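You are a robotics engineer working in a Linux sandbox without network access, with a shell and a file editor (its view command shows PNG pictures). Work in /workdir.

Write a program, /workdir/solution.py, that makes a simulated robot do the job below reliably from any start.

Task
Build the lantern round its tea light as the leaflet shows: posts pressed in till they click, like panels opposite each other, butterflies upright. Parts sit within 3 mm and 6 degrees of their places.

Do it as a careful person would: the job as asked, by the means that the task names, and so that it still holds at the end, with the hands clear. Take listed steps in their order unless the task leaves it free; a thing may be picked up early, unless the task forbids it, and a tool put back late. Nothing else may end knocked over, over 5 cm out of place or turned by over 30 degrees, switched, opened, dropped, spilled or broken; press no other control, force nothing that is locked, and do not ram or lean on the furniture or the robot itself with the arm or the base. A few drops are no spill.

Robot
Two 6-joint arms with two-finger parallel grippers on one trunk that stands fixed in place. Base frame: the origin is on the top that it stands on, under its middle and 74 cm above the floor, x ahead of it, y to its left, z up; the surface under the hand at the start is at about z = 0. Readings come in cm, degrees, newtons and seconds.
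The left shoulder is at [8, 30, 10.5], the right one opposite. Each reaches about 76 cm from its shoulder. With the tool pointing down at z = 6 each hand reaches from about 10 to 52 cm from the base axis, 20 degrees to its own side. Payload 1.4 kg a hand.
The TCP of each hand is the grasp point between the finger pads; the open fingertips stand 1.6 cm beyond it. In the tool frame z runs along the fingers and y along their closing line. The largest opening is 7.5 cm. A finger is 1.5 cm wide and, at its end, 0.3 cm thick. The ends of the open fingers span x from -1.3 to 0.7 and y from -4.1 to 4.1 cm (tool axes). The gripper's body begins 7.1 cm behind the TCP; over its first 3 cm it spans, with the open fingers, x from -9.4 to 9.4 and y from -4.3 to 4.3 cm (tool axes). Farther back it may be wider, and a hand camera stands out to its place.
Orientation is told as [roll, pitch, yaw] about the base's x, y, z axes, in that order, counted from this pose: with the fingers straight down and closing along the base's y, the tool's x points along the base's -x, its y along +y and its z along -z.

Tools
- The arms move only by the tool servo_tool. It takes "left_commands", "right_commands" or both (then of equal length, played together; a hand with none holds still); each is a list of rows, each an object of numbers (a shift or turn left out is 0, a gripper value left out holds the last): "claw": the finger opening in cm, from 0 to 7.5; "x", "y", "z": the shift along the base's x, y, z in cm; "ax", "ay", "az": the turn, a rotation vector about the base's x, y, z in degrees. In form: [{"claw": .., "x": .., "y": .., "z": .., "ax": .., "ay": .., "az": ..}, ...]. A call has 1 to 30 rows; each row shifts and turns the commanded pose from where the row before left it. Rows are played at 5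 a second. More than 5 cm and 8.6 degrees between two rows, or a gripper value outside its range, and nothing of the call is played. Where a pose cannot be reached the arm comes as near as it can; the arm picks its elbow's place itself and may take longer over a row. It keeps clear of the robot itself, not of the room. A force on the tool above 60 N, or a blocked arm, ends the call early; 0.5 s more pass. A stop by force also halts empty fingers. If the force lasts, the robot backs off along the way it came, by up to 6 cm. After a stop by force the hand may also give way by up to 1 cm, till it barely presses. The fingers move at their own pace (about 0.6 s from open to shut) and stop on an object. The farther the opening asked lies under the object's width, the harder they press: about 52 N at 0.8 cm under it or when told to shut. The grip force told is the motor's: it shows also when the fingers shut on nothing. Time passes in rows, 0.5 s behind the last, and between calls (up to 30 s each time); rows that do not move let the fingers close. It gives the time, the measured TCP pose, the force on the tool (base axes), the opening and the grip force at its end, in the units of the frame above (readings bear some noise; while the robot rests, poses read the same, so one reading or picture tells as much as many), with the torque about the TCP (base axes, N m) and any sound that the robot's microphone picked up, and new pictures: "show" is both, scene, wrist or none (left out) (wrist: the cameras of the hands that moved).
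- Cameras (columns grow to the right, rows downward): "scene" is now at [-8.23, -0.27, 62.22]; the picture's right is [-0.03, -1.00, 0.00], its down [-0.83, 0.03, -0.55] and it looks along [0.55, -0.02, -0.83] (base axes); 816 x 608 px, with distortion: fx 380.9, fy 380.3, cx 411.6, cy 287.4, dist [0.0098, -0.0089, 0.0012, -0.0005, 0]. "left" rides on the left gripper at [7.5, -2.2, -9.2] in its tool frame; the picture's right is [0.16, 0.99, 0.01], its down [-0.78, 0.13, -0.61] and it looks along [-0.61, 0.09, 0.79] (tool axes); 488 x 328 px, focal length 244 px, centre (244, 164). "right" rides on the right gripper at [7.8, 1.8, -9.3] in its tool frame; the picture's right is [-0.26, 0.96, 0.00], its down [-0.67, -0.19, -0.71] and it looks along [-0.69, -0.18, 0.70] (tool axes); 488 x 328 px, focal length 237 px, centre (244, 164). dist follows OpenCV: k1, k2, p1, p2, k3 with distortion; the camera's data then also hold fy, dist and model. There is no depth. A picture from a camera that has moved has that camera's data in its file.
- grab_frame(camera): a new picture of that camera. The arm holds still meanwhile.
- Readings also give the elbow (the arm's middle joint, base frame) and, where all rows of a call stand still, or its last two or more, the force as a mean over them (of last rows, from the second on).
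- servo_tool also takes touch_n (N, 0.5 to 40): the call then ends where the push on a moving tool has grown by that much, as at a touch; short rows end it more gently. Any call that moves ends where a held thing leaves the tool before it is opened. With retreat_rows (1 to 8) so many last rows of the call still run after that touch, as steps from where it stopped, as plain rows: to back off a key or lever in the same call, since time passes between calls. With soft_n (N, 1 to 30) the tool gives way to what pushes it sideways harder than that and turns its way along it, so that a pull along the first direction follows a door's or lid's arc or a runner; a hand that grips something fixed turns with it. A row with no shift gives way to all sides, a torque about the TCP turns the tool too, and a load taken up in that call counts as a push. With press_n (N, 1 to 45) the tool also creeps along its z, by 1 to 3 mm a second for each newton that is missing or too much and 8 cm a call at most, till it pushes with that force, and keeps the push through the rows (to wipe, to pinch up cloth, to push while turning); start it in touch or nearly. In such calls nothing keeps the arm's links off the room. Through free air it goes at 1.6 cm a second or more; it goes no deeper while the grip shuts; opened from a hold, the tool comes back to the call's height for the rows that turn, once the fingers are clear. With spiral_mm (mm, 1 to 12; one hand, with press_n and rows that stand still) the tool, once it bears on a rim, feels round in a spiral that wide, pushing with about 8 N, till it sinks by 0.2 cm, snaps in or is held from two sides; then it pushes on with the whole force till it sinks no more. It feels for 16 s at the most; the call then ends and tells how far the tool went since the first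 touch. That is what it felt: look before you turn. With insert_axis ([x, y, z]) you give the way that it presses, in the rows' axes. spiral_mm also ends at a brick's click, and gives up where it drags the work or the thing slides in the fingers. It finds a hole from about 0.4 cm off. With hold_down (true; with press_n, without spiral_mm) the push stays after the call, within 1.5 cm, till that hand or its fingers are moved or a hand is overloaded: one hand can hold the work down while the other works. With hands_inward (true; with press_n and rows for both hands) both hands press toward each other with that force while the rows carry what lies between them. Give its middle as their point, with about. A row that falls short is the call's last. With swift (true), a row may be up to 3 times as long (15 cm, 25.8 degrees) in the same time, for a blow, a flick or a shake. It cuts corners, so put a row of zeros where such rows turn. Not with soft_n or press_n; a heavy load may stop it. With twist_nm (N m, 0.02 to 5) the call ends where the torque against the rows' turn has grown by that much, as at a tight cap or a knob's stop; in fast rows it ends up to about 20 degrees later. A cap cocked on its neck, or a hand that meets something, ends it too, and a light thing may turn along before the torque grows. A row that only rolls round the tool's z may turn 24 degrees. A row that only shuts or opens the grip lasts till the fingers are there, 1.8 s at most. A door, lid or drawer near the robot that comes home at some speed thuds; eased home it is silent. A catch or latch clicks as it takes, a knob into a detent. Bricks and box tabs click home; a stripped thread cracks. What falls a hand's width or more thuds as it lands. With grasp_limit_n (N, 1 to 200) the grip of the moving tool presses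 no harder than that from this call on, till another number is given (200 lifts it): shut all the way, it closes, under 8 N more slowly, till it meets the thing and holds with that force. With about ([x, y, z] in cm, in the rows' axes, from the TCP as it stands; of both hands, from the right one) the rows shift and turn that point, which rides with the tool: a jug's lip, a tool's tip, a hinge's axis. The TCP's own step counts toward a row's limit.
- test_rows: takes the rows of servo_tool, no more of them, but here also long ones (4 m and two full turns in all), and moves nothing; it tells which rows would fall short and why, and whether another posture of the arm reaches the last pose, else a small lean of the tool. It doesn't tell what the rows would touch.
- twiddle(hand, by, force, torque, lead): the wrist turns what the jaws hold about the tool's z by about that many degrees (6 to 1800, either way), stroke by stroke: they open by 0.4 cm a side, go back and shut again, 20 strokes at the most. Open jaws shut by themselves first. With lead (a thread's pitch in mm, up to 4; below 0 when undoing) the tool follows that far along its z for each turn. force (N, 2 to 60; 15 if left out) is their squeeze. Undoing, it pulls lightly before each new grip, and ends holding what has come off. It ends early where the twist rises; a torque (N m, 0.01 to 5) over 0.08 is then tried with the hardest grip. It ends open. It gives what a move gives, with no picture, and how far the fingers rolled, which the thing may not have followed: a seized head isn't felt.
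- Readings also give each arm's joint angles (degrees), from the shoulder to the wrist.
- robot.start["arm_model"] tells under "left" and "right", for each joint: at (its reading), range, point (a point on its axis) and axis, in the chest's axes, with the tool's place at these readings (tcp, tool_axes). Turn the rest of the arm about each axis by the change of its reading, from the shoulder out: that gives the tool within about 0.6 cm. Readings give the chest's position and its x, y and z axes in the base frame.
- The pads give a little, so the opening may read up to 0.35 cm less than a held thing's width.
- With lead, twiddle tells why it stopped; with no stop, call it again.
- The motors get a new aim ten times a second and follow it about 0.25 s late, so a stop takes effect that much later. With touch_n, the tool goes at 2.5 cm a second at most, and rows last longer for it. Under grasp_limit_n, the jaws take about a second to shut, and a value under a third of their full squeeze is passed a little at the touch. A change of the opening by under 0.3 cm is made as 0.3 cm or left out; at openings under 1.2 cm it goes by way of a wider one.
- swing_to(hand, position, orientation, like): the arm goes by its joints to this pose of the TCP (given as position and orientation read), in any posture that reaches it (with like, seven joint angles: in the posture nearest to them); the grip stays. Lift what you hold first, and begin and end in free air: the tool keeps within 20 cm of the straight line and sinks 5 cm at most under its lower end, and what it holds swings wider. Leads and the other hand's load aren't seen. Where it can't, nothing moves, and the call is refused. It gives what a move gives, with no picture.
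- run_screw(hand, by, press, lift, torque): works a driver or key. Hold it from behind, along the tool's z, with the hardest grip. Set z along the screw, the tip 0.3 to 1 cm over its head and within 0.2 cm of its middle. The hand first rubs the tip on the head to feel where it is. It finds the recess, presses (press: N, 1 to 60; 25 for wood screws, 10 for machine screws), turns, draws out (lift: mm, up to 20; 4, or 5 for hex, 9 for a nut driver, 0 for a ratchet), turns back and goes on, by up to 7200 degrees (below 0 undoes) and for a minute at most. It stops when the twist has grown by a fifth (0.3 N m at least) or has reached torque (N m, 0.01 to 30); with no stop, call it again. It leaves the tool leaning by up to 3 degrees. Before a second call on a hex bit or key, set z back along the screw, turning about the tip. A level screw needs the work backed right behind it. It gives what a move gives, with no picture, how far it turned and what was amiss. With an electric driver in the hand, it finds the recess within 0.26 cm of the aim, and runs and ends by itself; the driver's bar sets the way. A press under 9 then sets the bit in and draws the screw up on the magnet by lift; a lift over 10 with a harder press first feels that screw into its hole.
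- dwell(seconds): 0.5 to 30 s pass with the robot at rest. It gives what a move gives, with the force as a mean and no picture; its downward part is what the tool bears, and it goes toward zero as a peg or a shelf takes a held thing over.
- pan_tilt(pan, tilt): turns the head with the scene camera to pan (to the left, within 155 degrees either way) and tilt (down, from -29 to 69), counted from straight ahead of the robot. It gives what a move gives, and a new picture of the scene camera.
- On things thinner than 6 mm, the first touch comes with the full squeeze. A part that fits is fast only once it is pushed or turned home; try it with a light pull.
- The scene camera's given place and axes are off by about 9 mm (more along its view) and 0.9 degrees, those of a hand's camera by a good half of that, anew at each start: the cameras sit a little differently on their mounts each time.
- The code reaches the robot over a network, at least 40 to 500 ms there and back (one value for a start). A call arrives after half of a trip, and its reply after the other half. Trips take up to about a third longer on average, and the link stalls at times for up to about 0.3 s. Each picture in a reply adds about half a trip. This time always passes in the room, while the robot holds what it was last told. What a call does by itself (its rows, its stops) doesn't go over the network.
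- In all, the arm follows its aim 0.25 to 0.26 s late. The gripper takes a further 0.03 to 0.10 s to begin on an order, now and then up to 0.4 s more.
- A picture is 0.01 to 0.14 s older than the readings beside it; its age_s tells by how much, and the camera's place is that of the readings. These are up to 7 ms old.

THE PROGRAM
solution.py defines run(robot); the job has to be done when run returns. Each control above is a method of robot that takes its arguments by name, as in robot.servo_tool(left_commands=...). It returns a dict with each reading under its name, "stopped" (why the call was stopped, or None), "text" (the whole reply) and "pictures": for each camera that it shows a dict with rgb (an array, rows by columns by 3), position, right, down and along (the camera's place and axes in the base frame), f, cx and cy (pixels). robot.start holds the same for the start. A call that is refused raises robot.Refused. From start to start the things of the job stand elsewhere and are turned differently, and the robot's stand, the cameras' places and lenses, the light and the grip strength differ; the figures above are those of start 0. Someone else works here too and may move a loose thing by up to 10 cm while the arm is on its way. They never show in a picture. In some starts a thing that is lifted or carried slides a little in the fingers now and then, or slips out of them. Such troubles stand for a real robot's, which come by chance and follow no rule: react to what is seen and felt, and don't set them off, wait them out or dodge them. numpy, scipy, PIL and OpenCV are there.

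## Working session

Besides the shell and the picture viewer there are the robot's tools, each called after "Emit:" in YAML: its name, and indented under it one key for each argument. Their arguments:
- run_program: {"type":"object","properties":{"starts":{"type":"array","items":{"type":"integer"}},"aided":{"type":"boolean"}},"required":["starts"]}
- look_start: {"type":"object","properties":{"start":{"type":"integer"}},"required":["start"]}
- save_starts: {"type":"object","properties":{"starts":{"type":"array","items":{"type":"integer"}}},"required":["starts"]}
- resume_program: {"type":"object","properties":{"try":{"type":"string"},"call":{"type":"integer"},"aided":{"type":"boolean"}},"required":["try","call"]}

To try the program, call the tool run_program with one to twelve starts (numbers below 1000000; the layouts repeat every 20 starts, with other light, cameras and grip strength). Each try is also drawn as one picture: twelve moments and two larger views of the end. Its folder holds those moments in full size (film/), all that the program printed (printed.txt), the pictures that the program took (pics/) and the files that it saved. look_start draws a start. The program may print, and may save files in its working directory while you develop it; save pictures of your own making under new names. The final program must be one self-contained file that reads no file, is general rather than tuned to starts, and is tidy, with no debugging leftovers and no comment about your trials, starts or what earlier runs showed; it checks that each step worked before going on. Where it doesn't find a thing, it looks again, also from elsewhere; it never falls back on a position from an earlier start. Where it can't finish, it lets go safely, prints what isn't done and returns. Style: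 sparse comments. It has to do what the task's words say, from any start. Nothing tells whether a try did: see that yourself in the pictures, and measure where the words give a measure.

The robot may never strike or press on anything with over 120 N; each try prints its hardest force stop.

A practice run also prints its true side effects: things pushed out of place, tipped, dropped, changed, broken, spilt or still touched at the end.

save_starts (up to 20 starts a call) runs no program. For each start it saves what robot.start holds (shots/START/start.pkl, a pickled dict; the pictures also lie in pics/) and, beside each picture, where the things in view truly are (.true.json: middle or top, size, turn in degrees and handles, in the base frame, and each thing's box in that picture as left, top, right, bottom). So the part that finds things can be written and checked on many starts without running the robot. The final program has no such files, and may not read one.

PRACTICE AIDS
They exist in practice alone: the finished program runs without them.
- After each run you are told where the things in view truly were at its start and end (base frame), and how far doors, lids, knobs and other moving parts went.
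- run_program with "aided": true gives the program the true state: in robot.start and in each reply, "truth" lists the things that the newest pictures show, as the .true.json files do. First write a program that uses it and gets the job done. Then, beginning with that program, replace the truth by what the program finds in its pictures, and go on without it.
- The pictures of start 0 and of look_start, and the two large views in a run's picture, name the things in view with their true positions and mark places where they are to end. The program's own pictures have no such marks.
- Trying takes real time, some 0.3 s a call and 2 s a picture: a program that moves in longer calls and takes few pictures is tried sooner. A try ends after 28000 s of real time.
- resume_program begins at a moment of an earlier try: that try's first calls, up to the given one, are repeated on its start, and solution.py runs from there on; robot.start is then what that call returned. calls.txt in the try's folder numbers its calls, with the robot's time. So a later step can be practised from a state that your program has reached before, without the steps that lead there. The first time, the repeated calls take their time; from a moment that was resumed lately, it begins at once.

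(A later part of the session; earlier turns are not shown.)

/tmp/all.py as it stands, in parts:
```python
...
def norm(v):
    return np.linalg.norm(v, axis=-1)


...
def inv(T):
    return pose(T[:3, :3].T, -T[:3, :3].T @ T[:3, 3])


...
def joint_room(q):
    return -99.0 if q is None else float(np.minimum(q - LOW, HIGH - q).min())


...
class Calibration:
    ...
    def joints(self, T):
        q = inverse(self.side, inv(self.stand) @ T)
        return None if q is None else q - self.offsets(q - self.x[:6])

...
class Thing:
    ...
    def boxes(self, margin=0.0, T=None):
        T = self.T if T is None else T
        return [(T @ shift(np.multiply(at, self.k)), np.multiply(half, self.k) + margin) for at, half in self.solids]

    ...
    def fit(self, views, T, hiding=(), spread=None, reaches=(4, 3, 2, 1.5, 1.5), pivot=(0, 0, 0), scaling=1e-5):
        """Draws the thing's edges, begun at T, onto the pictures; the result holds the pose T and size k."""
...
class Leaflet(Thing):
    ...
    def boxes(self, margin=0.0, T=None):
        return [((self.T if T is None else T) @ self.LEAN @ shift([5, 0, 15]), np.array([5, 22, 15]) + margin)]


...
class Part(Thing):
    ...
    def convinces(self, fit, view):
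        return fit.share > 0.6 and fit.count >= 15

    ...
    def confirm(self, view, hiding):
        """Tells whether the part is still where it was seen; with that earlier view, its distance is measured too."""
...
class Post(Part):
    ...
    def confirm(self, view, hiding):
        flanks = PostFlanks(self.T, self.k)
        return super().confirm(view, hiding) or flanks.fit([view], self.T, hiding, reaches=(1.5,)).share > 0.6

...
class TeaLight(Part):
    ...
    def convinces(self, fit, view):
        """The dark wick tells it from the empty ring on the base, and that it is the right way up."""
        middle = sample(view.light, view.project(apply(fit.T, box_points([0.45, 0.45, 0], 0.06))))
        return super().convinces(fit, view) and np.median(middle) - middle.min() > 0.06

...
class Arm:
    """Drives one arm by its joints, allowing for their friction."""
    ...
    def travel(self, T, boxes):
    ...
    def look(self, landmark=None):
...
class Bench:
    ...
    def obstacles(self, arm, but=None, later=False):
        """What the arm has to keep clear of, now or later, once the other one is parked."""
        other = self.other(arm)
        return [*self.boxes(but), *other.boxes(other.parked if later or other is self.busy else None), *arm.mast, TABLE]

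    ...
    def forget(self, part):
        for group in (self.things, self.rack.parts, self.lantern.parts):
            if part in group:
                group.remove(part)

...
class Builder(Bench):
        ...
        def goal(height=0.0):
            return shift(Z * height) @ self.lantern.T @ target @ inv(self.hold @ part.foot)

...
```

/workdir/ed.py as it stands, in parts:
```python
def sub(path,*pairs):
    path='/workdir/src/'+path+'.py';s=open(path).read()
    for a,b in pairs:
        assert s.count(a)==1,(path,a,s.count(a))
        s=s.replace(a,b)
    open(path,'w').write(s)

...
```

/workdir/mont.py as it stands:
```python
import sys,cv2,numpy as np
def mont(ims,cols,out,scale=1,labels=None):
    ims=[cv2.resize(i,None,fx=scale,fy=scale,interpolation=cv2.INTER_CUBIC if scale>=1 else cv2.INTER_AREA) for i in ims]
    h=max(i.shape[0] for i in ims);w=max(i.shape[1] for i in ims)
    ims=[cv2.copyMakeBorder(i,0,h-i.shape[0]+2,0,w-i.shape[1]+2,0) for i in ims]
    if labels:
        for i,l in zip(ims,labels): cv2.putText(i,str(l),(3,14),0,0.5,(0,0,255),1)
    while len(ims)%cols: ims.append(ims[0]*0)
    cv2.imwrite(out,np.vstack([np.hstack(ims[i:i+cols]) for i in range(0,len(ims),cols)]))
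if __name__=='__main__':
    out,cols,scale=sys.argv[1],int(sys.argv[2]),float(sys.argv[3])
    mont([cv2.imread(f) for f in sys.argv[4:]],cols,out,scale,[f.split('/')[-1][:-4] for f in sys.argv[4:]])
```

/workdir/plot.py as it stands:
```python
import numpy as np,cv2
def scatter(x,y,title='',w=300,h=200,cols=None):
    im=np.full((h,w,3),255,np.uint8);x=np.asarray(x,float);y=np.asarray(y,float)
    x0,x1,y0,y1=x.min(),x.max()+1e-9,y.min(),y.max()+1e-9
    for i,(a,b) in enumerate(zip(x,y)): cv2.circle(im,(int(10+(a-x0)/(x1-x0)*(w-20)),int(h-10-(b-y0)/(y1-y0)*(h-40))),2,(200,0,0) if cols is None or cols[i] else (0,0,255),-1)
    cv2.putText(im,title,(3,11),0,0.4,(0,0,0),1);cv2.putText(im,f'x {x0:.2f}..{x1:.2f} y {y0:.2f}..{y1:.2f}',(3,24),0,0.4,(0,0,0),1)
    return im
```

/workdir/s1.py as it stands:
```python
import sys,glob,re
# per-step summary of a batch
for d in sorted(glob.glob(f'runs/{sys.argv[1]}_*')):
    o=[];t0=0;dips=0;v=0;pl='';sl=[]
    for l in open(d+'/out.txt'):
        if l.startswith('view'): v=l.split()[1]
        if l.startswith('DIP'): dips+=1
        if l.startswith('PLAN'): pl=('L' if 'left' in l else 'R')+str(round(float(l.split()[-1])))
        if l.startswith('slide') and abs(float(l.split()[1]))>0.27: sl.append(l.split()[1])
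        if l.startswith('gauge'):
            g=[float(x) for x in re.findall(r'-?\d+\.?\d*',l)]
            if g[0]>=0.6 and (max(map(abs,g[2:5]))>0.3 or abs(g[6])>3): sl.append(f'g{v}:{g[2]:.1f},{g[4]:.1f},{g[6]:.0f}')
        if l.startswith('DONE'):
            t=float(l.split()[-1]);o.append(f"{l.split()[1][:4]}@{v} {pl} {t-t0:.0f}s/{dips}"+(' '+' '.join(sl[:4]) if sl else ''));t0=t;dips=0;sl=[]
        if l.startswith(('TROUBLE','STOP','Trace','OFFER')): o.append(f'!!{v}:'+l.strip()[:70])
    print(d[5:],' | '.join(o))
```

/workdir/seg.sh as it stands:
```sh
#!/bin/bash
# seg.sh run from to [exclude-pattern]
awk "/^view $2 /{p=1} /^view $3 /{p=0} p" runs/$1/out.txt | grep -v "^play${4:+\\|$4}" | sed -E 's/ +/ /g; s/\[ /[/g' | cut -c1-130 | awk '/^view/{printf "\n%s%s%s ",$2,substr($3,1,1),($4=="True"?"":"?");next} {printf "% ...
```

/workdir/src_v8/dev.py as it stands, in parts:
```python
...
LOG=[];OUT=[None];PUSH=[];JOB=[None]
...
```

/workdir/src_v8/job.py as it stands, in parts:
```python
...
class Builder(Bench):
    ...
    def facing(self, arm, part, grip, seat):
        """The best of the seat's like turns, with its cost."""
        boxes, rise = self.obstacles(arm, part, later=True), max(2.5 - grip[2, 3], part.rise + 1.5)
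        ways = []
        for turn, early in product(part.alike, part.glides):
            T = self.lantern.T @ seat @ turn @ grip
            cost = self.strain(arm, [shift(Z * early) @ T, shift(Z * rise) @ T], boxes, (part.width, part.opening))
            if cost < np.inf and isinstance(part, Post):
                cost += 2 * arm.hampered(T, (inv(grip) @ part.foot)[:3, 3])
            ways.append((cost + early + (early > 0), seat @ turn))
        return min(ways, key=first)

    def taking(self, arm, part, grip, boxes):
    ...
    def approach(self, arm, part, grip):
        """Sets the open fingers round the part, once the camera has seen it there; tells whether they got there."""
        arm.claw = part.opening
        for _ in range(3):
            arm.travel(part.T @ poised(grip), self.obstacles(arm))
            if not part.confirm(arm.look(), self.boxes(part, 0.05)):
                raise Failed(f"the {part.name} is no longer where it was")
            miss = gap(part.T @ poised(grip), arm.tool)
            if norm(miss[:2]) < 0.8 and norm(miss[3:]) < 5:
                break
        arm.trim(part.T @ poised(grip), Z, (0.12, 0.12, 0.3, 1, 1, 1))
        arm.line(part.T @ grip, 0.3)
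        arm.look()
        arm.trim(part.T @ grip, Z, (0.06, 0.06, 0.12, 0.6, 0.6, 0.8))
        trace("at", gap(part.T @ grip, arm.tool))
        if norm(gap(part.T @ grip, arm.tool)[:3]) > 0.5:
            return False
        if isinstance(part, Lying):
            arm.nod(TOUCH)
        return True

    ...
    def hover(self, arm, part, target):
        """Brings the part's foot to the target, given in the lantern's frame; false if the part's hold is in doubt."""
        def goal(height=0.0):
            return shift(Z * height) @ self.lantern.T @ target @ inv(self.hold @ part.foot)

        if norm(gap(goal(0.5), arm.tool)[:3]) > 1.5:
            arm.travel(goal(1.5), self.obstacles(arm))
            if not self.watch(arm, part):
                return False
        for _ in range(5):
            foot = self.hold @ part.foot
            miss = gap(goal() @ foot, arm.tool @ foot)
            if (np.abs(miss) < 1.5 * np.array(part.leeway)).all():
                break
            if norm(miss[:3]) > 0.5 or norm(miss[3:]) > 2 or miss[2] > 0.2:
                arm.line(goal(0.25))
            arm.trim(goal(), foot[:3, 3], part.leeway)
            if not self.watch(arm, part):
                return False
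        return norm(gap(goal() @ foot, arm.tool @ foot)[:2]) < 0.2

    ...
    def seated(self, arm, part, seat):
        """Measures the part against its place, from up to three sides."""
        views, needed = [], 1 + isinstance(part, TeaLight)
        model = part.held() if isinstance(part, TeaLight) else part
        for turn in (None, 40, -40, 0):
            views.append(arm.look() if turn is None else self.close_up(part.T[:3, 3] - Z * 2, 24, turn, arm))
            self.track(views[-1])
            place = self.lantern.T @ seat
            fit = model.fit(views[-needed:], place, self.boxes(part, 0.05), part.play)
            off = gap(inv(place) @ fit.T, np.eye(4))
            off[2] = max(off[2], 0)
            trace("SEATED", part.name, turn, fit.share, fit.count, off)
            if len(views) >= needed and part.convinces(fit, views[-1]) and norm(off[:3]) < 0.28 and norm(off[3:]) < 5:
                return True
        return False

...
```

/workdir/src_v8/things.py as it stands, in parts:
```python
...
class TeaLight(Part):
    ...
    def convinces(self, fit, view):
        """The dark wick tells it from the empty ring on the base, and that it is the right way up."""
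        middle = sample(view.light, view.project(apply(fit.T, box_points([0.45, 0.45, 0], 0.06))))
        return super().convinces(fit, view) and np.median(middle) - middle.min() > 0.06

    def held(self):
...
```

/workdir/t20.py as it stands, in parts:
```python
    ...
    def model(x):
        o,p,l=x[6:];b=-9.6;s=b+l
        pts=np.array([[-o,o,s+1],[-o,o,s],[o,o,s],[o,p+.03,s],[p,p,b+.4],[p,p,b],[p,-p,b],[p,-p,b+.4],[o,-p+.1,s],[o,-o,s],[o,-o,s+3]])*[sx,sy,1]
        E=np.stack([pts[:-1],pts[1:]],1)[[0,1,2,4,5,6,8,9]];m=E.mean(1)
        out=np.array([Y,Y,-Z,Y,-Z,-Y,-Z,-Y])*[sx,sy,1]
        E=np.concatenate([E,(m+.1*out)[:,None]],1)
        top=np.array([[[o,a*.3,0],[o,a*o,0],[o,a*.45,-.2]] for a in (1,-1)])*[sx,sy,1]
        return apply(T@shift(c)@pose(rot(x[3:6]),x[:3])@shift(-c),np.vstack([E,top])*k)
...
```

View /workdir/v/a.png

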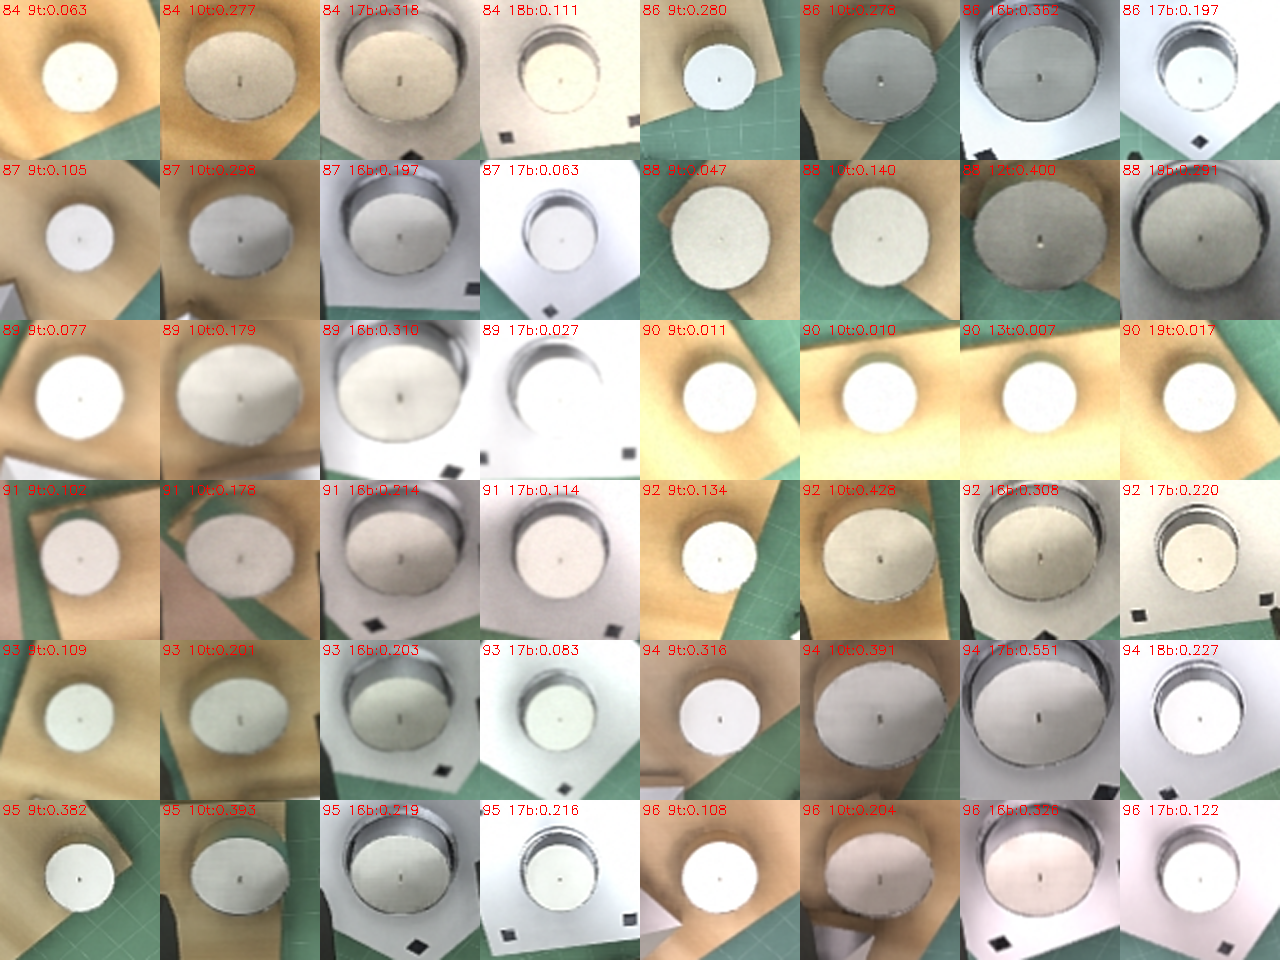

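```bash
cd /workdir && ./seg.sh 028_start89 8 75 "candidates\|landmark\|lower" | cut -c1-230; grep -n "DONE" runs/028_start89/out.txt | head -3
```

```text
8s 
9r spot tea light 0.95 60 [-0. 0.1 0.26 0. -0. 0. ]; PLAN tea light 2.45 right [-0.08 0. 0.55] 3.0; 
10r spot tea light 0.74 61 [-0.02 0.03 0.01 0. 0. 0. ]; stereo 0.86 0.37 [0.05 0. -0.06] [0.05 -0.01 -0.09 0. 0. -0. ]; 
11r at [0.02 0.01 0.02 -0.2 0.57 0.15]; 
12r track True 0.97 143 [-0. -0.01 0. -0.11]; gauge 0.75 52 [-0.02 0. 0.03 -0.23 0.41 0. ]; 
13r track True 0.95 195 [0.01 0.01 0. 0.02]; gauge 0.76 51 [0.05 0.02 -0.06 0.57 0.75 0. ]; 
14r track True 0.93 222 [0. -0.01 -0. -0. ]; gauge 0.9 63 [-0.05 -0.02 0.09 -0.47 -1.13 -0. ]; HOVER True [-0.5 -0.21 2.57 -3.59 -9.45 18.57]; 
15r track True 0.91 217 [0. -0. -0. 0.01]; gauge 0.9 63 [-0. 0. 0. -0.05 0.17 0. ]; DIP tea light 0 [0.02 -1.78 -3.75 -15.14 -11.98 18.53] [-0.3 -1.4 0. ]; 
16r track True 0.93 218 [-0. 0. 0. -0.]; SEATED tea light None 0.9 74 [-0.14 -0.12 0.19 -0. -0. -1.02]; 
17r track True 0.94 215 [-0.03 0. 0. 0.03]; SEATED tea light 40 0.71 99 [-0.02 -0.1 0.04 -0. -0. 0.22]; 
18r track True 0.99 224 [0.05 -0.01 -0. -0.09]; SEATED tea light -40 0.64 79 [-0.07 -0.13 0. -0. 0. 0.08]; 
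19r track True 0.99 215 [-0.03 0. 0. -0.06]; SEATED tea light 0 0.78 96 [-0.06 -0.11 0. -0. 0. 0.37]; TROUBLE the tea light is not in its place ; 
20r spot tea light 0.9 57 [-0.13 0.01 -0.01 0. 0. 0. ]; PLAN tea light 4.25 right [-0.08 0. 0.55] 3.0; 
21r spot tea light 0.68 54 [0.13 0.13 -0.24 -0. 0. -0. ]; stereo 0.66 0.5 [-0.13 -0.12 0.23] [0. 0. -0. -0. 0. 0.]; 
22r at [0.02 -0.02 -0.07 0.04 0.07 0.02]; TROUBLE the fingers did not close on the tea light ; 
23r spot tea light 0.89 56 [-0.16 -0.13 0.29 0. 0. -0. ]; 
24r spot tea light 0.84 53 [-0.19 -0.14 0.31 0. -0. -0. ]; 
25r spot tea light 0.73 46 [-0.16 -0.05 0.08 -0. -0. -0. ]; PLAN tea light 6.32 right [-0.08 0. 0.55] 3.0; 
26r spot tea light 0.84 66 [0.21 -0.01 -0.11 0. 0. -0. ]; stereo 0.75 0.27 [-0.28 -0.1 0.38] [-0.14 -0.04 0.2 0. 0. 0. ]; 
27r at [0.05 -0.04 -0.08 -0.19 0.1 -0.14]; 
28r track True 0.98 144 [-0.02 0.03 0. 0.11]; gauge 0.87 61 [-0.05 0.01 0.2 0.18 -1.77 0. ]; 
29r track True 0.96 204 [0.01 -0. -0. -0.07]; gauge 0.91 64 [0.04 -0.01 -0.07 -0.08 0.9 -0. ]; 
30r track True 0.94 220 [0. 0. 0. 0.01]; gauge 0.87 61 [-0.01 0. 0.01 0.09 0.04 -0. ]; 
31r track True 0.93 220 [-0. 0. -0. 0.01]; gauge 0.87 61 [0. -0. -0. -0. -0.05 0. ]; HOVER True [0.62 0.12 2.2 2.63 3.76 -5.04]; 
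32r track True 0.99 235 [0. 0. -0. -0.]; gauge 0.84 59 [-0. -0.01 0. -0. -0.47 0. ]; DIP tea light 0 [-0.57 -0.01 -4.09 2.03 10.41 -5.09] [-1.1 -1.7 0.6]; 
33r track True 0.95 225 [-0.01 -0.01 0. -0.01]; SEATED tea light None 0.78 69 [-0.23 -0.01 0.31 0. -0. 0.45]; 
34r track True 0.96 218 [-0.03 0.01 0. 0.11]; SEATED tea light 40 0.7 103 [-0.15 -0.08 0.18 -0. 0. -0.26]; 
35r track True 0.97 221 [0.05 -0.01 -0. -0.07]; SEATED tea light -40 0.59 72 [-0.11 0.02 0. -0. -0. -0.09]; 
36r track True 0.98 211 [-0.03 0. 0. -0.03]; SEATED tea light 0 0.71 87 [-0.12 0. 0. 0. -0. -0.34]; TROUBLE the tea light is not in its place ; 
37r spot tea light 0.87 55 [-0.09 -0.12 0.09 0. 0. 0. ]; 
38r spot tea light 0.84 53 [-0.12 -0.13 0.15 0. 0. -0. ]; 
39r spot tea light 0.71 45 [-0.07 -0.08 -0.01 -0. -0. -0. ]; 
40r spot tea light 0.95 60 [-0.02 -0.06 -0.13 0. 0. -0. ]; PLAN tea light 5.61 right [-0.08 0. 0.55] 3.0; 
41r spot tea light 0.85 70 [0.1 -0.03 -0.03 -0. 0. -0. ]; stereo 0.71 0.24 [-0.11 0.01 0.14] [-0.25 0.03 0.33 -0. 0. 0. ]; 
42r at [-0.05 -0.03 0.01 -0.41 0.15 0.12]; 
43r track True 0.97 144 [0.01 0. 0. 0.03]; gauge 0.75 52 [0.08 0.02 0.01 -0.03 -0.31 -0. ]; 
44r track True 0.96 202 [0.01 0. -0. -0.04]; gauge 0.88 59 [0.02 -0.01 -0.02 0.11 0.58 -0. ]; 
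45r track True 0.94 220 [-0. 0. -0. -0.01]; gauge 0.88 59 [-0.01 0.01 0.01 -0.05 -0.18 -0. ]; 
46r track True 0.95 221 [0. -0. -0. 0.]; gauge 0.91 61 [0.01 -0. -0. 0.03 0.01 0. ]; HOVER True [0.07 0.12 2.87 4.9 3.2 -16.06]; 
47r track True 0.95 222 [0. 0. 0. 0.]; gauge 0.85 57 [-0. -0. 0.01 0.05 -0.23 0. ]; DIP tea light 0 [-1.8 0.23 -3.14 5.84 12.91 -16.16] [-0.6 -0.5 0.2]; 
48r track True 0.98 230 [-0.01 0.01 -0. 0.02]; SEATED tea light None 0.72 59 [-0.15 -0.04 0.15 0. -0. 0.58]; 
49r track True 0.95 216 [-0.04 -0. 0. 0.07]; SEATED tea light 40 0.66 94 [-0.17 -0.07 0.21 0. 0. 0.26]; 
50r track True 0.99 224 [0.05 -0.01 -0. -0.04]; SEATED tea light -40 0.59 73 [-0.12 0.01 0. 0. -0. -0.12]; 
51r track True 0.95 205 [-0.02 -0.01 0. -0.03]; SEATED tea light 0 0.63 78 [-0.13 0.01 0.03 0. -0. 0.04]; TROUBLE the tea light is not in its place ; 
52r spot tea light 0.92 58 [-0.05 -0.07 -0.05 0. 0. -0. ]; 
53r spot tea light 0.95 60 [-0.06 -0.08 -0.03 0. 0. -0. ]; 
54r spot tea light 0.68 43 [-0.07 -0.09 0. -0. -0. 0. ]; 
55r spot tea light 0.87 55 [-0.04 -0.08 -0.04 0. 0. 0. ]; 
56s 
57r spot tea light 0.17 11 [0.76 -1.22 -0.07 -0. 0. -0. ]; 
58r spot tea light 0.13 8 [0.07 -0.74 -0.06 -0. 0. -0. ]; 
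59s 
60r spot tea light 0.13 8 [0.7 -1.22 -0.1 -0. 0. -0. ]; 
61r spot tea light 0.13 8 [-0.04 -0.72 -0.14 -0. -0. 0. ]; 
62r 
63r 
64r spot tea light 0.87 55 [-0.26 -0.21 0.18 0. -0. 0. ]; 
65r spot tea light 0.57 36 [-0.27 -0.3 0.34 0. 0. 0. ]; 
66r spot tea light 0.22 14 [0.72 -0.09 -0.14 0. -0. 0. ]; 
67r spot tea light 0.17 11 [0.12 0.54 0.12 -0. -0. 0. ]; 
68r 
69r spot tea light 0.19 12 [0.28 0.06 0.12 0. 0. -0. ]; 
70r spot tea light 0.33 21 [0.38 0.16 -0.26 0. 0. -0. ]; 
71r spot tea light 0.24 15 [-0.16 0.15 -0.14 0. 0. 0. ]; 
72r spot tea light 0.22 14 [-0.43 0.89 0.03 -0. -0. 0. ]; 
73l 
74l 
355:DONE tea light 767.3
417:DONE post 897.3
461:DONE post 969.4
```

```bash
cd /workdir && grep -h "SEATED tea" runs/02[038]_start*/out.txt | sed -E 's/ +/ /g; s/\[ /[/g' | cut -c18-62 | paste - - | head -50; python3 s1.py 028 | cut -c1-250
```

```text
None 0.94 76 [0.14 0.02 0. 0. 0. -0.92]	40 0.88 112 [0.05 0.03 0. 0. 0. -0.58]
 None 0.89 34 [0. -0.1 0. -0. -0. 0.1]	 None 0.89 31 [0. 0.03 0.02 0. 0. -0.13]
None 0.9 61 [-0.19 -0. 0.25 0. -0. -0.27]	40 0.86 93 [-0.14 -0.05 0.18 -0. -0. -0.56]
 None 0.91 29 [0. 0.03 0. 0. -0. -0.23]	 None 0.9 27 [-0. -0.07 0.03 -0. -0. -0.13]
None 0.74 58 [-0.15 -0.1 0.24 -0. -0. -1.47]	40 0.73 89 [-0.05 -0.13 0.09 -0. -0. -1.1 ]
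 None 0.94 45 [0. 0.06 0.03 -0.01 -0. -0.03]	 None 0.92 34 [0. -0.04 0. -0. -0. 0.02]
None 0.93 71 [-0.24 -0.01 0.25 0. -0. 1.1 ]	40 0.9 106 [-0.17 -0.06 0.17 -0. -0. 0.84]
 None 0.89 25 [0. -0.05 0. -0. -0. 0.34]	 None 0.89 24 [0. 0.07 0. 0. -0. -0.46]
None 0.72 56 [-0.1 0.01 0.07 -0. -0. 0.88]	40 0.73 86 [-0.11 0.01 0.13 -0. 0. 0.72]
 None 0.89 24 [-0. 0.04 0.01 0. -0. 0.17]	 None 0.89 25 [0. -0.05 0. -0. -0. 0.34]
None 0.86 65 [-0.02 -0.07 0. 0. 0. -0.29]	40 0.88 105 [-0.02 -0.08 0. 0. 0. -0.1 ]
 None 0.91 31 [0. 0.03 0. 0. -0. -0.16]	 None 0.93 40 [0. -0.1 0.04 -0.2 0. 0.35]
None 0.8 53 [-0.01 -0.06 0. 0. 0. 0.24]	40 0.79 85 [-0.12 -0.05 0.14 -0. -0. -0.69]
 None 0.9 26 [0. 0.04 0. 0. -0. -0.81]	 None 0.81 25 [-0. -0.06 0.05 0.17 -0. -0.44]
None 0.81 55 [0.09 -0.07 0. 0. 0. 0.62]	40 0.79 87 [-0.11 -0.08 0.05 -0. 0. 0.56]
None 0.87 61 [-0.06 -0.03 0. 0. 0. -1.06]	40 0.87 96 [-0.06 -0.05 0. 0. 0. -1.01]
 None 0.91 29 [0. 0.07 0. 0. -0. -0.02]	 None 0.91 29 [-0. -0.05 0.01 -0. -0. -0.21]
None 0.8 69 [-0.07 -0.05 0.03 -0. 0. 0.02]	40 0.84 111 [-0.09 -0.06 0.09 -0. 0. -0.38]
 None 0.9 28 [0. -0.09 0. -0. -0. 0.04]	 None 0.91 30 [-0. 0. 0. 0. -0. 1.19]
None 0.84 56 [0.01 -0.04 0. 0. 0. 0.07]	40 0.83 99 [-0.06 -0.01 0. -0. 0. -0.44]
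 None 0.93 37 [0. -0. 0. 0. -0. 0.25]	 None 0.93 37 [-0. -0.08 0. -0. -0. 0.01]
None 0.88 68 [-0.22 -0.04 0.25 -0. -0. -0.41]	40 0.82 100 [-0.1 -0.06 0.03 0. 0. 0.17]
 None 0.9 27 [-0. 0. 0. -0. 0. 0.3]	 None 0.9 28 [-0. -0.05 0.02 -0. -0. -0.49]
None 0.93 63 [-0.18 -0.03 0.2 -0. 0. 0.19]	40 0.89 98 [-0.16 -0.06 0.17 -0. -0. 0.16]
 None 0.87 26 [0. 0.07 0. 0. -0. -0.18]	 None 0.77 20 [-0. -0.02 0.01 -0. -0. -0.3 ]
None 0.88 68 [-0.15 -0.07 0.23 0. -0. -0.15]	40 0.91 110 [-0.06 -0.1 0.09 -0. -0. 0.43]
 None 0.76 22 [0. 0.01 0.01 0. 0. -0.24]	 None 0.51 20 [-0. 0.01 0.06 -0.53 -0.01 0.89
 40 0.88 43 [-0. 0.04 0.07 -0.21 -0.01 0.22]	None 0.84 66 [0.15 -0. 0. 0. 0. 0.17]
40 0.86 108 [0.05 0.03 0. -0. 0. 0.04]	 None 0.72 29 [-0. 0.04 0.04 -0.24 -0. 0.29]
 None 0.91 32 [0. 0.02 0. 0. -0. -0.41]	None 0.89 63 [-0.17 0.14 0.28 -0. -0. -0.4 ]
40 0.88 99 [-0.08 0.1 0.12 -0. -0. -0.27]	 None 0.9 27 [0. -0.03 0. -0. -0. 0.28]
 None 0.88 22 [0. -0.04 0. -0. -0. 0.18]	None 0.83 55 [-0.26 0.12 0.32 0. -0. -0.84]
40 0.72 75 [-0.11 0.07 0.09 -0. -0. 0. ]	 None 0.6 9 [-0. -0.01 0.01 -0. -0. -0.47]
 40 0.89 25 [0. -0.02 0. 0. -0.01 0.75]	 None 0.6 12 [-0. -0. 0. -0. -0. -0.69]
 40 0.92 47 [-0. 0.04 0.02 0.21 -0. 0.22]	None 0.83 55 [-0.12 0. 0.07 -0. 0. 0.39]
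40 0.88 94 [-0.1 -0.01 0.04 -0. 0. 0.29]	 None 0.9 28 [0. -0. 0. -0. -0. 0.3]
 None 0.72 18 [-0. 0. 0. 0. -0. 0.34]	None 0.81 54 [0.02 -0.01 0. 0. 0. -0. ]
40 0.83 90 [-0.06 -0. 0. -0. 0. 0.16]	 None 0.9 26 [0. -0.04 0. -0. -0. 0.49]
 None 0.89 25 [0. -0. 0. -0. -0. 0.28]	None 0.91 60 [-0.21 -0.04 0.25 -0. -0. -0.52]
40 0.91 96 [-0.17 -0.07 0.21 -0. -0. -0.54]	 None 0.9 27 [-0. -0.02 0.01 -0. -0. -0.18]
 None 0.9 27 [0. 0.04 0. 0. -0. -0.78]	None 0.87 61 [-0.09 -0.09 0.23 -0. -0. 0.53]
40 0.89 96 [0.03 -0.1 0.05 0. -0. 1.12]	 None 0.89 25 [-0. 0.01 0.01 0. -0. 0.67]
 None 0.9 27 [-0. 0.06 0.03 0. -0. 0.09]	None 0.81 62 [-0.23 -0.01 0.24 -0. -0. -0.12]
40 0.77 95 [-0.19 -0.05 0.18 -0. -0. -0.36]	 None 0.91 30 [-0. 0.04 0.01 0. -0. 0.2 ]
 None 0.87 27 [0. 0.05 0. 0. -0. -0.58]	None 0.96 66 [-0.08 0.02 0.13 0. -0. -0.4 ]
40 0.91 99 [-0.07 0. 0.03 0. -0. -0.02]	 None 0.9 26 [0. 0.02 0. 0. -0. -0.57]
 None 0.89 25 [-0. -0.04 0.02 -0. -0. -0.21]	None 0.82 59 [-0. -0.02 0. 0. 0. 0.62]
40 0.85 99 [-0.04 -0.02 0. 0. 0. 0.01]	 None 0.9 26 [-0. 0. 0. 0. -0. 0.38]
 None 0.73 22 [0. -0.08 0. -0. -0. 0.44]	None 0.92 69 [-0.17 0.05 0.18 -0. -0. 0.63]
40 0.91 106 [-0.13 0.06 0.13 0. -0. -0.38]	 None 0.9 28 [0. 0. 0. 0. 0. -0.21]
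028_start84 tea@18 R3 82s/1 | post@31 L15 92s/1 | post@45 L15 115s/2 | post@55 L15 66s/2 | post@64 L15 58s/1 | teal@73 L22 82s/1 | teal@98 L22 368s/2 | purp@108 L16 72s/1 | purp@117 L16 58s/1 | roof@133 R18 73s/1
028_start86 tea@17 R3 91s/1 | post@25 R15 73s/1 | post@33 R22 63s/1 | post@46 L15 101s/1 | post@54 L15 58s/1 | teal@62 L16 81s/1 | teal@73 L16 89s/1 g66:0.1,-1.2,-0 | purp@84 R22 113s/1 | purp@92 R22 70s/1 | roof@104 R10 51s/1
028_start87 tea@19 R3 91s/1 | post@34 R15 210s/2 | post@46 R15 90s/2 | post@54 R22 61s/1 | post@64 R15 73s/2 | teal@73 R22 112s/1 | !!77:TROUBLE a pose is out of the right arm's reach | !!78:TROUBLE a pose is out of the right arm's reach | !!79:TROUB
028_start88 tea@22 R-7 131s/1 | post@32 R15 71s/1 | post@44 R15 146s/2 | post@62 R15 224s/2 | !!65:STOP stopped in row 23 (right hand): the held thing left the tool; the | !!65:TROUBLE the right arm was stopped on its way | !!77:TROUBLE the fallen po
028_start89 !!19:TROUBLE the tea light is not in its place | !!22:TROUBLE the fingers did not close on the tea light | !!36:TROUBLE the tea light is not in its place | !!51:TROUBLE the tea light is not in its place | !!85:TROUBLE the tea light is no 
028_start90 !!32:TROUBLE the tea light is not to be found | !!53:TROUBLE the tea light is not to be found | !!76:TROUBLE the tea light is not to be found | !!97:TROUBLE the tea light is not to be found | !!118:TROUBLE the tea light is not to be found
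028_start91 tea@17 R3 94s/1 | post@26 R22 68s/1 | post@36 R15 91s/2 | post@48 L15 93s/1 | post@56 L15 69s/1 | teal@64 R22 93s/1 | teal@73 R22 87s/1 | purp@82 L22 126s/1 | purp@90 L16 90s/1 | roof@101 R18 111s/1
028_start92 tea@17 R3 87s/1 | post@26 R15 74s/1 | post@35 R15 74s/1 | post@44 R15 77s/1 | post@56 R15 112s/2 | teal@65 R16 99s/1 | teal@74 R16 113s/1 | purp@83 R16 73s/1 | purp@94 R22 113s/1 | roof@107 R10 71s/1
028_start93 tea@17 R3 86s/1 | post@29 L15 112s/1 | post@37 L15 69s/1 | post@45 L15 62s/1 | post@53 L15 54s/1 | teal@62 L22 81s/1 | teal@71 R36 97s/1 | purp@80 L16 80s/1 | purp@89 L16 82s/1 | roof@99 R18 74s/1
028_start94 tea@18 R3 83s/1 | post@26 R15 66s/1 | post@36 R15 82s/2 | post@45 R15 75s/1 | post@59 R15 120s/2 | teal@67 R16 85s/1 | teal@75 R16 52s/1 | purp@88 L16 96s/1 | purp@104 L16 132s/1 | roof@120 R10 107s/1
028_start95 tea@17 R3 76s/1 | post@27 R15 57s/1 | post@37 R15 55s/1 | post@46 R22 61s/1 | post@58 L15 78s/1 | teal@67 L22 107s/1 | teal@75 R16 79s/1 | purp@86 L16 119s/1 | purp@95 L22 70s/1 g91:0.1,-0.7,-0 | roof@104 R10 69s/1
028_start96 tea@17 R3 91s/1 | post@25 R15 54s/1 | post@52 R30 264s/5 | post@64 L15 100s/1 | post@75 L15 77s/2 | teal@85 R36 97s/1 | teal@96 R22 88s/1 | purp@104 L22 80s/1 | purp@112 L22 65s/1 | roof@121 R10 58s/1
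```

```bash
cd /workdir && ./seg.sh 028_start87 74 92 "candidates\|landmark\|lower\|track" | cut -c1-200;  ./seg.sh 028_start84 74 99 "candidates\|landmark\|lower" | cut -c1-220
```

```text
74r spot teal panel 0.88 66 [0.19 -0.63 -0. 1.72 3.68 2.42]; PLAN teal panel 6.63 right [-0.42 0. -2.83] 22.0; 
75r spot teal panel 0.88 84 [-0.01 -0.02 0. -0.14 -0.25 -0.31]; 
76r at [0.02 -0.01 -0.11 -0.18 0. -0. ]; 
77r gauge 0.88 169 [0.06 -0.13 -0.42 0.13 -0.31 -2.11]; TROUBLE a pose is out of the right arm's reach ; 
78r gauge 0.77 149 [0.01 0.01 -0.01 -0.01 -0.01 0.17]; TROUBLE a pose is out of the right arm's reach ; 
79r gauge 0.81 157 [-0. -0. 0.02 -0. 0.02 -0.04]; TROUBLE a pose is out of the right arm's reach ; 
80r 
81r 
82r spot teal panel 0.87 66 [0.13 -0.12 -0. 0.89 1.98 0.16]; PLAN teal panel 7.48 right [-0.42 0. -2.83] 22.0; 
83r spot teal panel 0.88 84 [0.05 0.08 0.01 -0.42 -0.89 -0.27]; 
84r at [-0.06 -0.02 0.04 0.07 -0.3 -0.1 ]; 
85r gauge 0.73 139 [0.02 -0.09 -0.01 0.18 -0.12 -1.15]; TROUBLE a pose is out of the right arm's reach ; 
86r gauge 0.71 135 [0. 0.04 0.01 0.02 0.03 0.69]; 
87r gauge 0.86 163 [-0.01 0.01 -0.01 0.1 0.04 0.12]; 
88r gauge 0.83 158 [0.01 0.04 -0.01 0.12 0.03 0.85]; 
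89r gauge 0.76 145 [-0. -0.03 0. -0.11 -0.03 -0.72]; 
90r gauge 0.83 158 [-0.01 0.01 0. 0.13 0.03 0.25]; HOVER True [-0.15 0.89 2.53 5.74 0.13 3.64]; 
91r gauge 0.81 131 [-0.01 -0.03 0. -0.06 -0.02 -0.49]; DIP teal panel 0 [-0.09 0.88 -11.24 29.06 5.63 -1.32] [0.3 -0.9 -0.8]; 

74l spot teal panel 0.94 68 [-0.04 -0.03 -0. -0.07 -0.18 0.38]; PLAN teal panel 2.56 left [-0.42 0. -2.83] 22.0; 
75l spot teal panel 0.85 88 [-0.01 -0.07 0. 0.14 0.34 -0. ]; 
76l at [-0. 0. -0.03 0.2 -0.08 -0.04]; 
77l track True 0.96 149 [0.06 0.07 0. -0.07]; gauge 0.81 158 [0.08 -0.01 0.04 -0.15 -0.21 0.27]; 
78l track True 0.81 129 [-0.03 -0.05 -0. 0.03]; gauge 0.9 176 [-0.01 -0. 0.01 0.05 0.04 0.1 ]; 
79l track True 0.8 138 [-0. 0.03 -0. 0.04]; gauge 0.91 177 [-0.01 -0. 0. 0.06 0.01 0.01]; 
80l track True 0.82 142 [-0. -0. 0. -0.05]; gauge 0.89 173 [0. -0.01 -0. 0.06 0.01 -0.04]; 
81l track True 0.79 139 [0.01 0.01 0. 0.09]; gauge 0.9 175 [-0.01 0.01 0. -0.08 0. 0.18]; 
82l track True 0.77 135 [-0.01 0. 0. -0.05]; gauge 0.91 176 [0.01 -0.01 -0. 0.05 0.02 -0.07]; 
83l track True 0.81 146 [0.01 -0.01 -0. 0.05]; gauge 0.9 174 [0. 0. 0. -0.01 -0.04 0.03]; HOVER True [1.25 1.08 3.2 2.87 6.67 4.31]; 
84l track True 0.74 135 [-0.01 0. 0. -0.07]; gauge 0.92 178 [0.02 -0.01 -0.01 0.09 -0.04 -0.12]; DIP teal panel 0 [3.41 1.77 -0.12 10.33 8.41 7.08] [-1.4 0.3 2.5]; 
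85l track True 0.77 134 [0.02 0.01 -0. 0.06]; gauge 0.93 180 [-0.02 0.02 0.01 -0.17 0.02 0.19]; 
86l track True 0.8 142 [-0.01 -0.02 -0. 0.01]; gauge 0.92 179 [-0. -0.01 -0.01 0.03 0.04 -0.15]; 
87l track True 0.81 138 [0. 0.01 0. 0.01]; gauge 0.93 182 [0.01 -0. 0. 0.03 -0.02 -0.04]; 
88l track True 0.78 135 [-0.01 0.01 -0. -0.02]; gauge 0.94 182 [0. 0.01 -0. -0.01 -0.03 0.12]; 
89l track True 0.81 144 [0.02 0. 0. 0.01]; gauge 0.94 183 [-0. -0. 0. 0.01 0.01 -0.1 ]; HOVER False [2.13 1.13 2.78 -2.09 4.57 4.24]; 
90l track True 0.96 146 [0.02 0.02 0. -0.06]; gauge 0.79 155 [-0. 0.01 -0.01 -0.14 -0. 0.02]; 
91l track True 0.82 127 [-0.02 -0.07 -0. -0.06]; gauge 0.89 174 [0.01 -0.01 -0. 0.14 0.02 -0.13]; 
92l track True 0.8 148 [-0.01 0.04 -0. 0.12]; gauge 0.91 179 [0.01 -0.01 -0. 0.1 -0.07 -0.14]; 
93l track True 0.84 148 [-0. 0. -0. 0.02]; gauge 0.87 169 [-0.03 0.01 0.01 -0.06 0.1 0.27]; 
94l track True 0.79 142 [0.02 0. 0. -0.04]; gauge 0.91 178 [-0.2 -0. 0.04 -0.16 0.54 0.66]; 
95l track True 0.77 132 [-0.01 -0. -0. -0.01]; gauge 0.9 175 [0.2 0. -0.04 0.1 -0.56 -0.71]; 
96l track True 0.84 155 [0. -0.01 0. 0.05]; gauge 0.92 179 [-0.01 0. 0. 0.05 -0. 0.14]; HOVER True [-0.14 0.65 2.94 2.76 2.95 -0.79]; 
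97l track True 0.76 155 [0.01 0.01 0. -0.03]; gauge 0.9 152 [-0.01 -0.02 -0. 0.07 0.1 -0.14]; DIP teal panel 1 [0.05 -0.07 -9.34 21.37 15.22 0.26] [0.2 -0.8 -0.4]; 
98l track True 0.67 166 [-0.03 0.01 -0. -0.03]; SEATED teal panel None 0.73 22 [0. -0.08 0. -0. -0. 0.44]; DONE teal panel 863.4; 
```

```bash
cd /workdir && cat > t55.py <<'EOF'
from lib import *
d=sys.argv[1];L=pickle.load(open(f'runs/{d}/log.pkl','rb'))
for i in range(int(sys.argv[2]),int(sys.argv[3])):
    o=L[i]
    if 'q' in o: print(i,o['hand'],o['q'],round(joint_room(o['q']),1),(o['T']@inv(o['mount']))[:3,3])
EOF
python3 t55.py 028_start84 77 98; python3 t55.py 028_start87 76 93; awk '/^view 78 /{p=1} /^view 90 /{p=0} p' runs/028_start84/out.txt | grep play | sed -E 's/ +/ /g' | cut -c1-150
```

```text
77 left [58.61  0.53 82.88 77.18 91.1   6.8 ] 10.8 [22.06  5.62 22.29]
78 left [ 55.95   6.97  86.92  78.19 108.1   65.6 ] 9.8 [25.48  5.78 17.26]
79 left [ 55.61   6.97  90.14  75.37 108.27  65.51] 12.6 [25.72  5.93 15.85]
80 left [ 55.66   7.04  90.04  75.45 108.29  65.66] 12.5 [25.72  5.91 15.85]
81 left [ 55.79   6.98  90.14  75.43 108.19  65.89] 12.6 [25.63  5.85 15.84]
82 left [ 55.63   6.96  90.17  75.31 108.14  65.51] 12.7 [25.69  5.89 15.84]
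83 left [ 55.82   6.93  90.14  75.46 108.08  65.71] 12.5 [25.58  5.83 15.85]
84 left [ 55.51   7.73  90.01  75.49 108.16  65.74] 12.5 [25.79  5.87 15.53]
85 left [ 55.65   6.38  90.92  74.76 108.31  65.79] 13.2 [25.68  5.94 15.81]
86 left [ 55.44   6.51  90.8   74.75 108.31  65.5 ] 13.3 [25.8   6.01 15.82]
87 left [ 55.59   6.47  90.82  74.73 108.18  65.81] 13.3 [25.72  5.91 15.81]
88 left [ 55.54   6.46  90.85  74.72 108.19  65.3 ] 13.3 [25.71  5.98 15.8 ]
89 left [ 55.63   6.44  90.87  74.67 108.05  65.55] 13.3 [25.64  5.89 15.81]
90 left [58.28 -0.13 83.02 76.75 90.62  6.26] 11.3 [22.12  5.62 22.59]
91 left [ 55.67   6.63  87.12  78.29 108.52  65.42] 9.7 [25.64  6.07 17.34]
92 left [ 56.5    6.64  90.58  75.04 108.5   65.99] 13.0 [25.37  5.65 15.83]
93 left [ 55.99   6.65  90.61  75.19 108.58  66.32] 12.8 [25.58  5.87 15.82]
94 left [ 56.03   6.68  90.54  75.18 108.56  65.87] 12.8 [25.57  5.89 15.81]
95 left [ 55.55   6.64  90.64  74.59 108.67  64.6 ] 13.4 [25.91  5.98 15.84]
96 left [ 56.31   6.66  90.58  75.03 108.4   65.62] 13.0 [25.42  5.75 15.82]
97 left [ 56.08   9.04  90.47  74.92 108.14  65.59] 13.1 [25.62  5.55 14.6 ]
76 right [54.83 33.3  75.94 52.25 77.2  -9.77] 35.8 [28.54  8.88  6.32]
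77 right [ 30.87 -10.68  90.92  80.62  84.37  -2.97] 7.4 [ 24.93 -16.69  22.98]
78 right [30.71 -9.23 90.   81.15 84.45 -3.8 ] 6.8 [ 25.3  -16.67  22.8 ]
79 right [30.66 -9.22 89.64 81.2  84.45 -3.75] 6.8 [ 25.37 -16.65  22.96]
80 right [ 55.09  33.02  70.07  59.45  77.06 -11.02] 28.5 [28.01  8.68  9.02]
81 right [ 55.22  33.67  70.17  58.2   77.01 -11.72] 29.8 [28.29  9.08  8.53]
82 right [57.38 29.98 50.4  77.93 83.99 -3.28] 10.1 [26.66  7.65 19.77]
83 right [ 53.41  34.55  61.86  65.72  74.65 -10.78] 22.3 [28.83  8.84 11.66]
84 right [54.51 34.13 74.97 52.86 76.2  -9.75] 35.1 [28.58  9.    6.16]
85 right [30.89 -9.98 90.64 80.82 84.34 -3.15] 7.2 [ 25.04 -16.6   22.8 ]
86 right [ 30.54 -10.41  91.13  80.73  84.26  -3.95] 7.3 [ 24.99 -16.86  22.78]
87 right [ 24.55  13.65  80.17  85.26  63.9  -79.3 ] 2.7 [ 33.3  -13.78  16.5 ]
88 right [ 24.11  12.98  83.61  82.06  63.56 -79.08] 5.9 [ 33.52 -13.99  15.39]
89 right [ 24.25  12.88  83.8   81.69  63.59 -78.65] 6.3 [ 33.51 -13.89  15.4 ]
90 right [ 24.33  13.12  83.64  82.08  63.54 -79.32] 5.9 [ 33.46 -13.88  15.3 ]
91 right [ 24.34  15.66  83.6   82.04  63.53 -79.3 ] 6.0 [ 33.65 -13.79  13.92]
92 right [ 24.29  12.33  92.7   73.59  63.48 -79.28] 14.4 [ 33.44 -13.9   11.75]
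play [ 0. -2. 0.88 0. 0. 2. ] [-0.01 0.02 0.01 -0.04 0.05 -0.03] [0.09 0.03 0.05 0.02 0.01 0.02]
play [ 0. 0. 1.12 -1.87 -1.33 0. ] [-0.01 -0.02 -0.02 -0.01 0.02 -0.06] [0.09 0.02 0.05 0.02 0.01 0.01]
play [ 0. 0.98 -1.59 1.87 1.33 -1.22] [-0.03 0.03 -0.01 0.03 -0.04 0.01] [0.09 0.02 0.05 0.02 0.01 0.01]
play [ 0. -0.22 0.06 0. 0. 1.22] [ 0.03 -0. 0.01 0.02 0.03 0.08] [0.09 0.02 0.05 0.02 0.01 0.01]
play [ 0. 0.43 0.01 -1.01 -0.79 -2. ] [-0. 0.01 0. -0.06 -0. -0.05] [0.09 0.03 0.05 0.02 0.01 0.02]
play [ 0. 0.8 -0.17 1.01 0.79 1.65] [ 0.02 -0.03 -0.05 0.05 0. -0.06] [0.09 0.03 0.05 0.03 0.01 0.03]
play [ 0. 0. 0.52 -0.56 0. 0.35] [ 0.01 0.03 0.01 -0.02 -0. 0.1 ] [0.09 0.02 0.05 0.03 0.01 0.02]
play [ 0. -2. 1.17 -1.44 -2. 0. ] [-0.02 -0.06 0.02 -0.01 0.05 -0.05] [0.09 0.02 0.05 0.03 0.01 0.02]
play [ 0. 1.52 -0.91 1.29 1.68 -2. ] [-0. 0.01 0.01 -0.02 -0.03 0.06] [0.09 0.03 0.05 0.03 0.01 0.02]
play [ 0. -1.47 0.91 -1.29 -0.82 2. ] [-0. 0.03 -0.02 0.05 -0.02 -0.02] [0.09 0.03 0.05 0.03 0.01 0.01]
play [ 0. 1.26 -0.97 1.6 1.13 0. ] [ 0.02 -0.03 0.02 -0.01 -0.01 0.02] [0.09 0.03 0.05 0.03 0.01 0.01]
```

```bash
cd /workdir && ls runs/028_start84; grep -E "^view (7[89]|8[0-9]|9[0-7]) " runs/028_start84/out.txt | awk '{printf "%s:%s ",$2,$5}'; echo; grep -n "" runs/028_start84/calls.txt | sed -n '345,348p' | cut -c1-400
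```

```text
calls.txt
film
film.png
log.pkl
out.txt
pics
printed.txt
push.pkl
solution.py
78:537.9 79:560.0 80:580.5 81:600.9 82:621.5 83:642.2 84:646.7 85:671.0 86:691.4 87:711.9 88:732.4 89:752.9 90:759.8 91:764.4 92:778.1 93:780.5 94:801.1 95:821.8 96:843.7 97:848.3 
345:345 589.0 s servo_tool
346:346 590.4 s servo_tool
347:347 591.8 s servo_tool
348:348 593.2 s servo_tool
```

```bash
cd /workdir && cat > e1.py <<'EOF'
from ed import *
sub('job',
('''            ways.append((cost + early + (early > 0), seat @ turn))
        return min(ways, key=first)
''','''            ways.append((cost + early + (early > 0), seat @ turn, joint_room(arm.model.joints(T))))
        return min(ways, key=lambda way: (way[0], -way[2]))[:2]
'''),
('''            arm.travel(goal(1.5), self.obstacles(arm))
''','''            height = next((z for z in (1.5, 1.0) if joint_room(arm.model.joints(goal(z))) > 1), 0.5)
            arm.travel(goal(height), self.obstacles(arm))
'''),
('''            if not part.confirm(arm.look(), self.boxes(part, 0.05)):
''','''            if not part.confirm(arm.look(), self.boxes(part, 0.05)):
                if isinstance(part, TeaLight):
                    self.forget(part)
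'''),
("part.convinces(fit, views[-1])","part.convinces(fit, views[0])"),
)
sub('things',
('''        """The dark wick tells it from the empty ring on the base, and that it is the right way up."""
''','''        """From close by, the dark wick tells it from the base's empty ring, and that it is the right way up."""
'''),
('''        return super().convinces(fit, view) and np.median(middle) - middle.min() > 0.06
''','''        far = norm((view.tool - fit.T)[:3, 3]) > 4.5
        return super().convinces(fit, view) and (far or np.median(middle) - middle.min() > 0.045)
'''))
EOF
python3 e1.py; cat >> src/dev.py <<'EOF'
PLAYS=[];_play=Arm.play
def _pl(self,aims,way=(),**o):
    import sys
    q=self.q;r=_play(self,aims,way,**o)
    PLAYS.append((self.side,sys._getframe(1).f_code.co_name,self.reply['t'],q,self.q,np.array(aims[-4:]),self.lead.copy(),self.breakaway.copy(),len(LOG)));return r
Arm.play=_pl
_run2=run
def run(robot):
    _run2(robot);pickle.dump(PLAYS,open('plays.pkl','wb'))
EOF
./build.sh; ./seg.sh 028_start96 26 53 "candidates\|landmark\|lower\|track\|push" | cut -c1-200
```

```text
2262 solution.py

26r spot post 0.82 37 [-0.01 0. 0. 0. -0. -0.2 ]; spot post 0.9 26 [-0. -0. 0. -0. 0. -0.49]; spot post 0.8 20 [-0.01 0.02 0. -0. -0. 87.45]; PLAN post 3.15 right [-0.47 0. -2.69] 30.0; 
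27r spot post 0.77 30 [-0.02 -0.01 -0. 0. 0. -0.29]; 
28r at [-0.01 -0.02 -0.03 0. -0.44 -0.16]; 
29r slide -0.09; gauge 0.48 14 [0.02 -0. 0.01 -0.03 -0.57 0.01]; 
30r slide -0.0; gauge 0.55 16 [-0.03 -0. -0.01 -0.06 0.57 -0.02]; 
31r slide -0.0; 
32r slide -0.0; HOVER True [-0.43 -0.53 2.53 -3.07 3.01 0.97]; 
33r slide -0.0; DIP post 0 [-0.38 -1.59 -0.43 -13.49 1.1 1.38] [-0.6 1. 3.1]; 
34r slide -0.0; HOVER True [0.29 1.29 1.86 -9.77 -0.64 -5.19]; 
35r slide -0.0; DIP post 1 [0.37 0.51 -0.45 -16.45 -2.94 -3.88] [-0.9 0. 2.5]; 
36r slide -0.0; HOVER True [-0.19 1.22 2.58 2.22 -0.56 -5.06]; 
37r slide -0.0; DIP post 2 [-0.09 0.19 -0.52 -4.25 -1.08 -4.89] [-1. 0.1 2.7]; 
38r slide -0.01; gauge 0.45 13 [0.05 0.01 0.02 0.06 -1.12 0.03]; 
39r slide -0.0; gauge 0.66 19 [0.02 -0. 0.01 0.02 -0.55 0.02]; 
40r slide -0.0; 
41r slide -0.0; 
42r slide -0.0; 
43r slide -0.0; 
44r slide -0.0; HOVER True [1.28 -0.37 2.26 -4.04 -1.69 -2.05]; 
45r slide -0.0; DIP post 3 [1.39 -1.27 -0.31 -14.73 -5.59 0.47] [-1.2 -0.7 2. ]; 
46r slide -0.0; 
47r slide -0.0; 
48r slide -0.0; 
49r slide -0.0; 
50r slide -0.0; HOVER True [-0.99 0.67 2.76 -11.99 2.88 -2.24]; 
51r slide -0.0; DIP post 4 [-0.91 -0.51 -7.44 -27.88 2.17 -2.62] [-0.4 -0.6 -0.9]; 
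52r SEATED post None 0.93 37 [-0.15 0.03 0. 0. 0. 0.01]; DONE post 409.5; 
```

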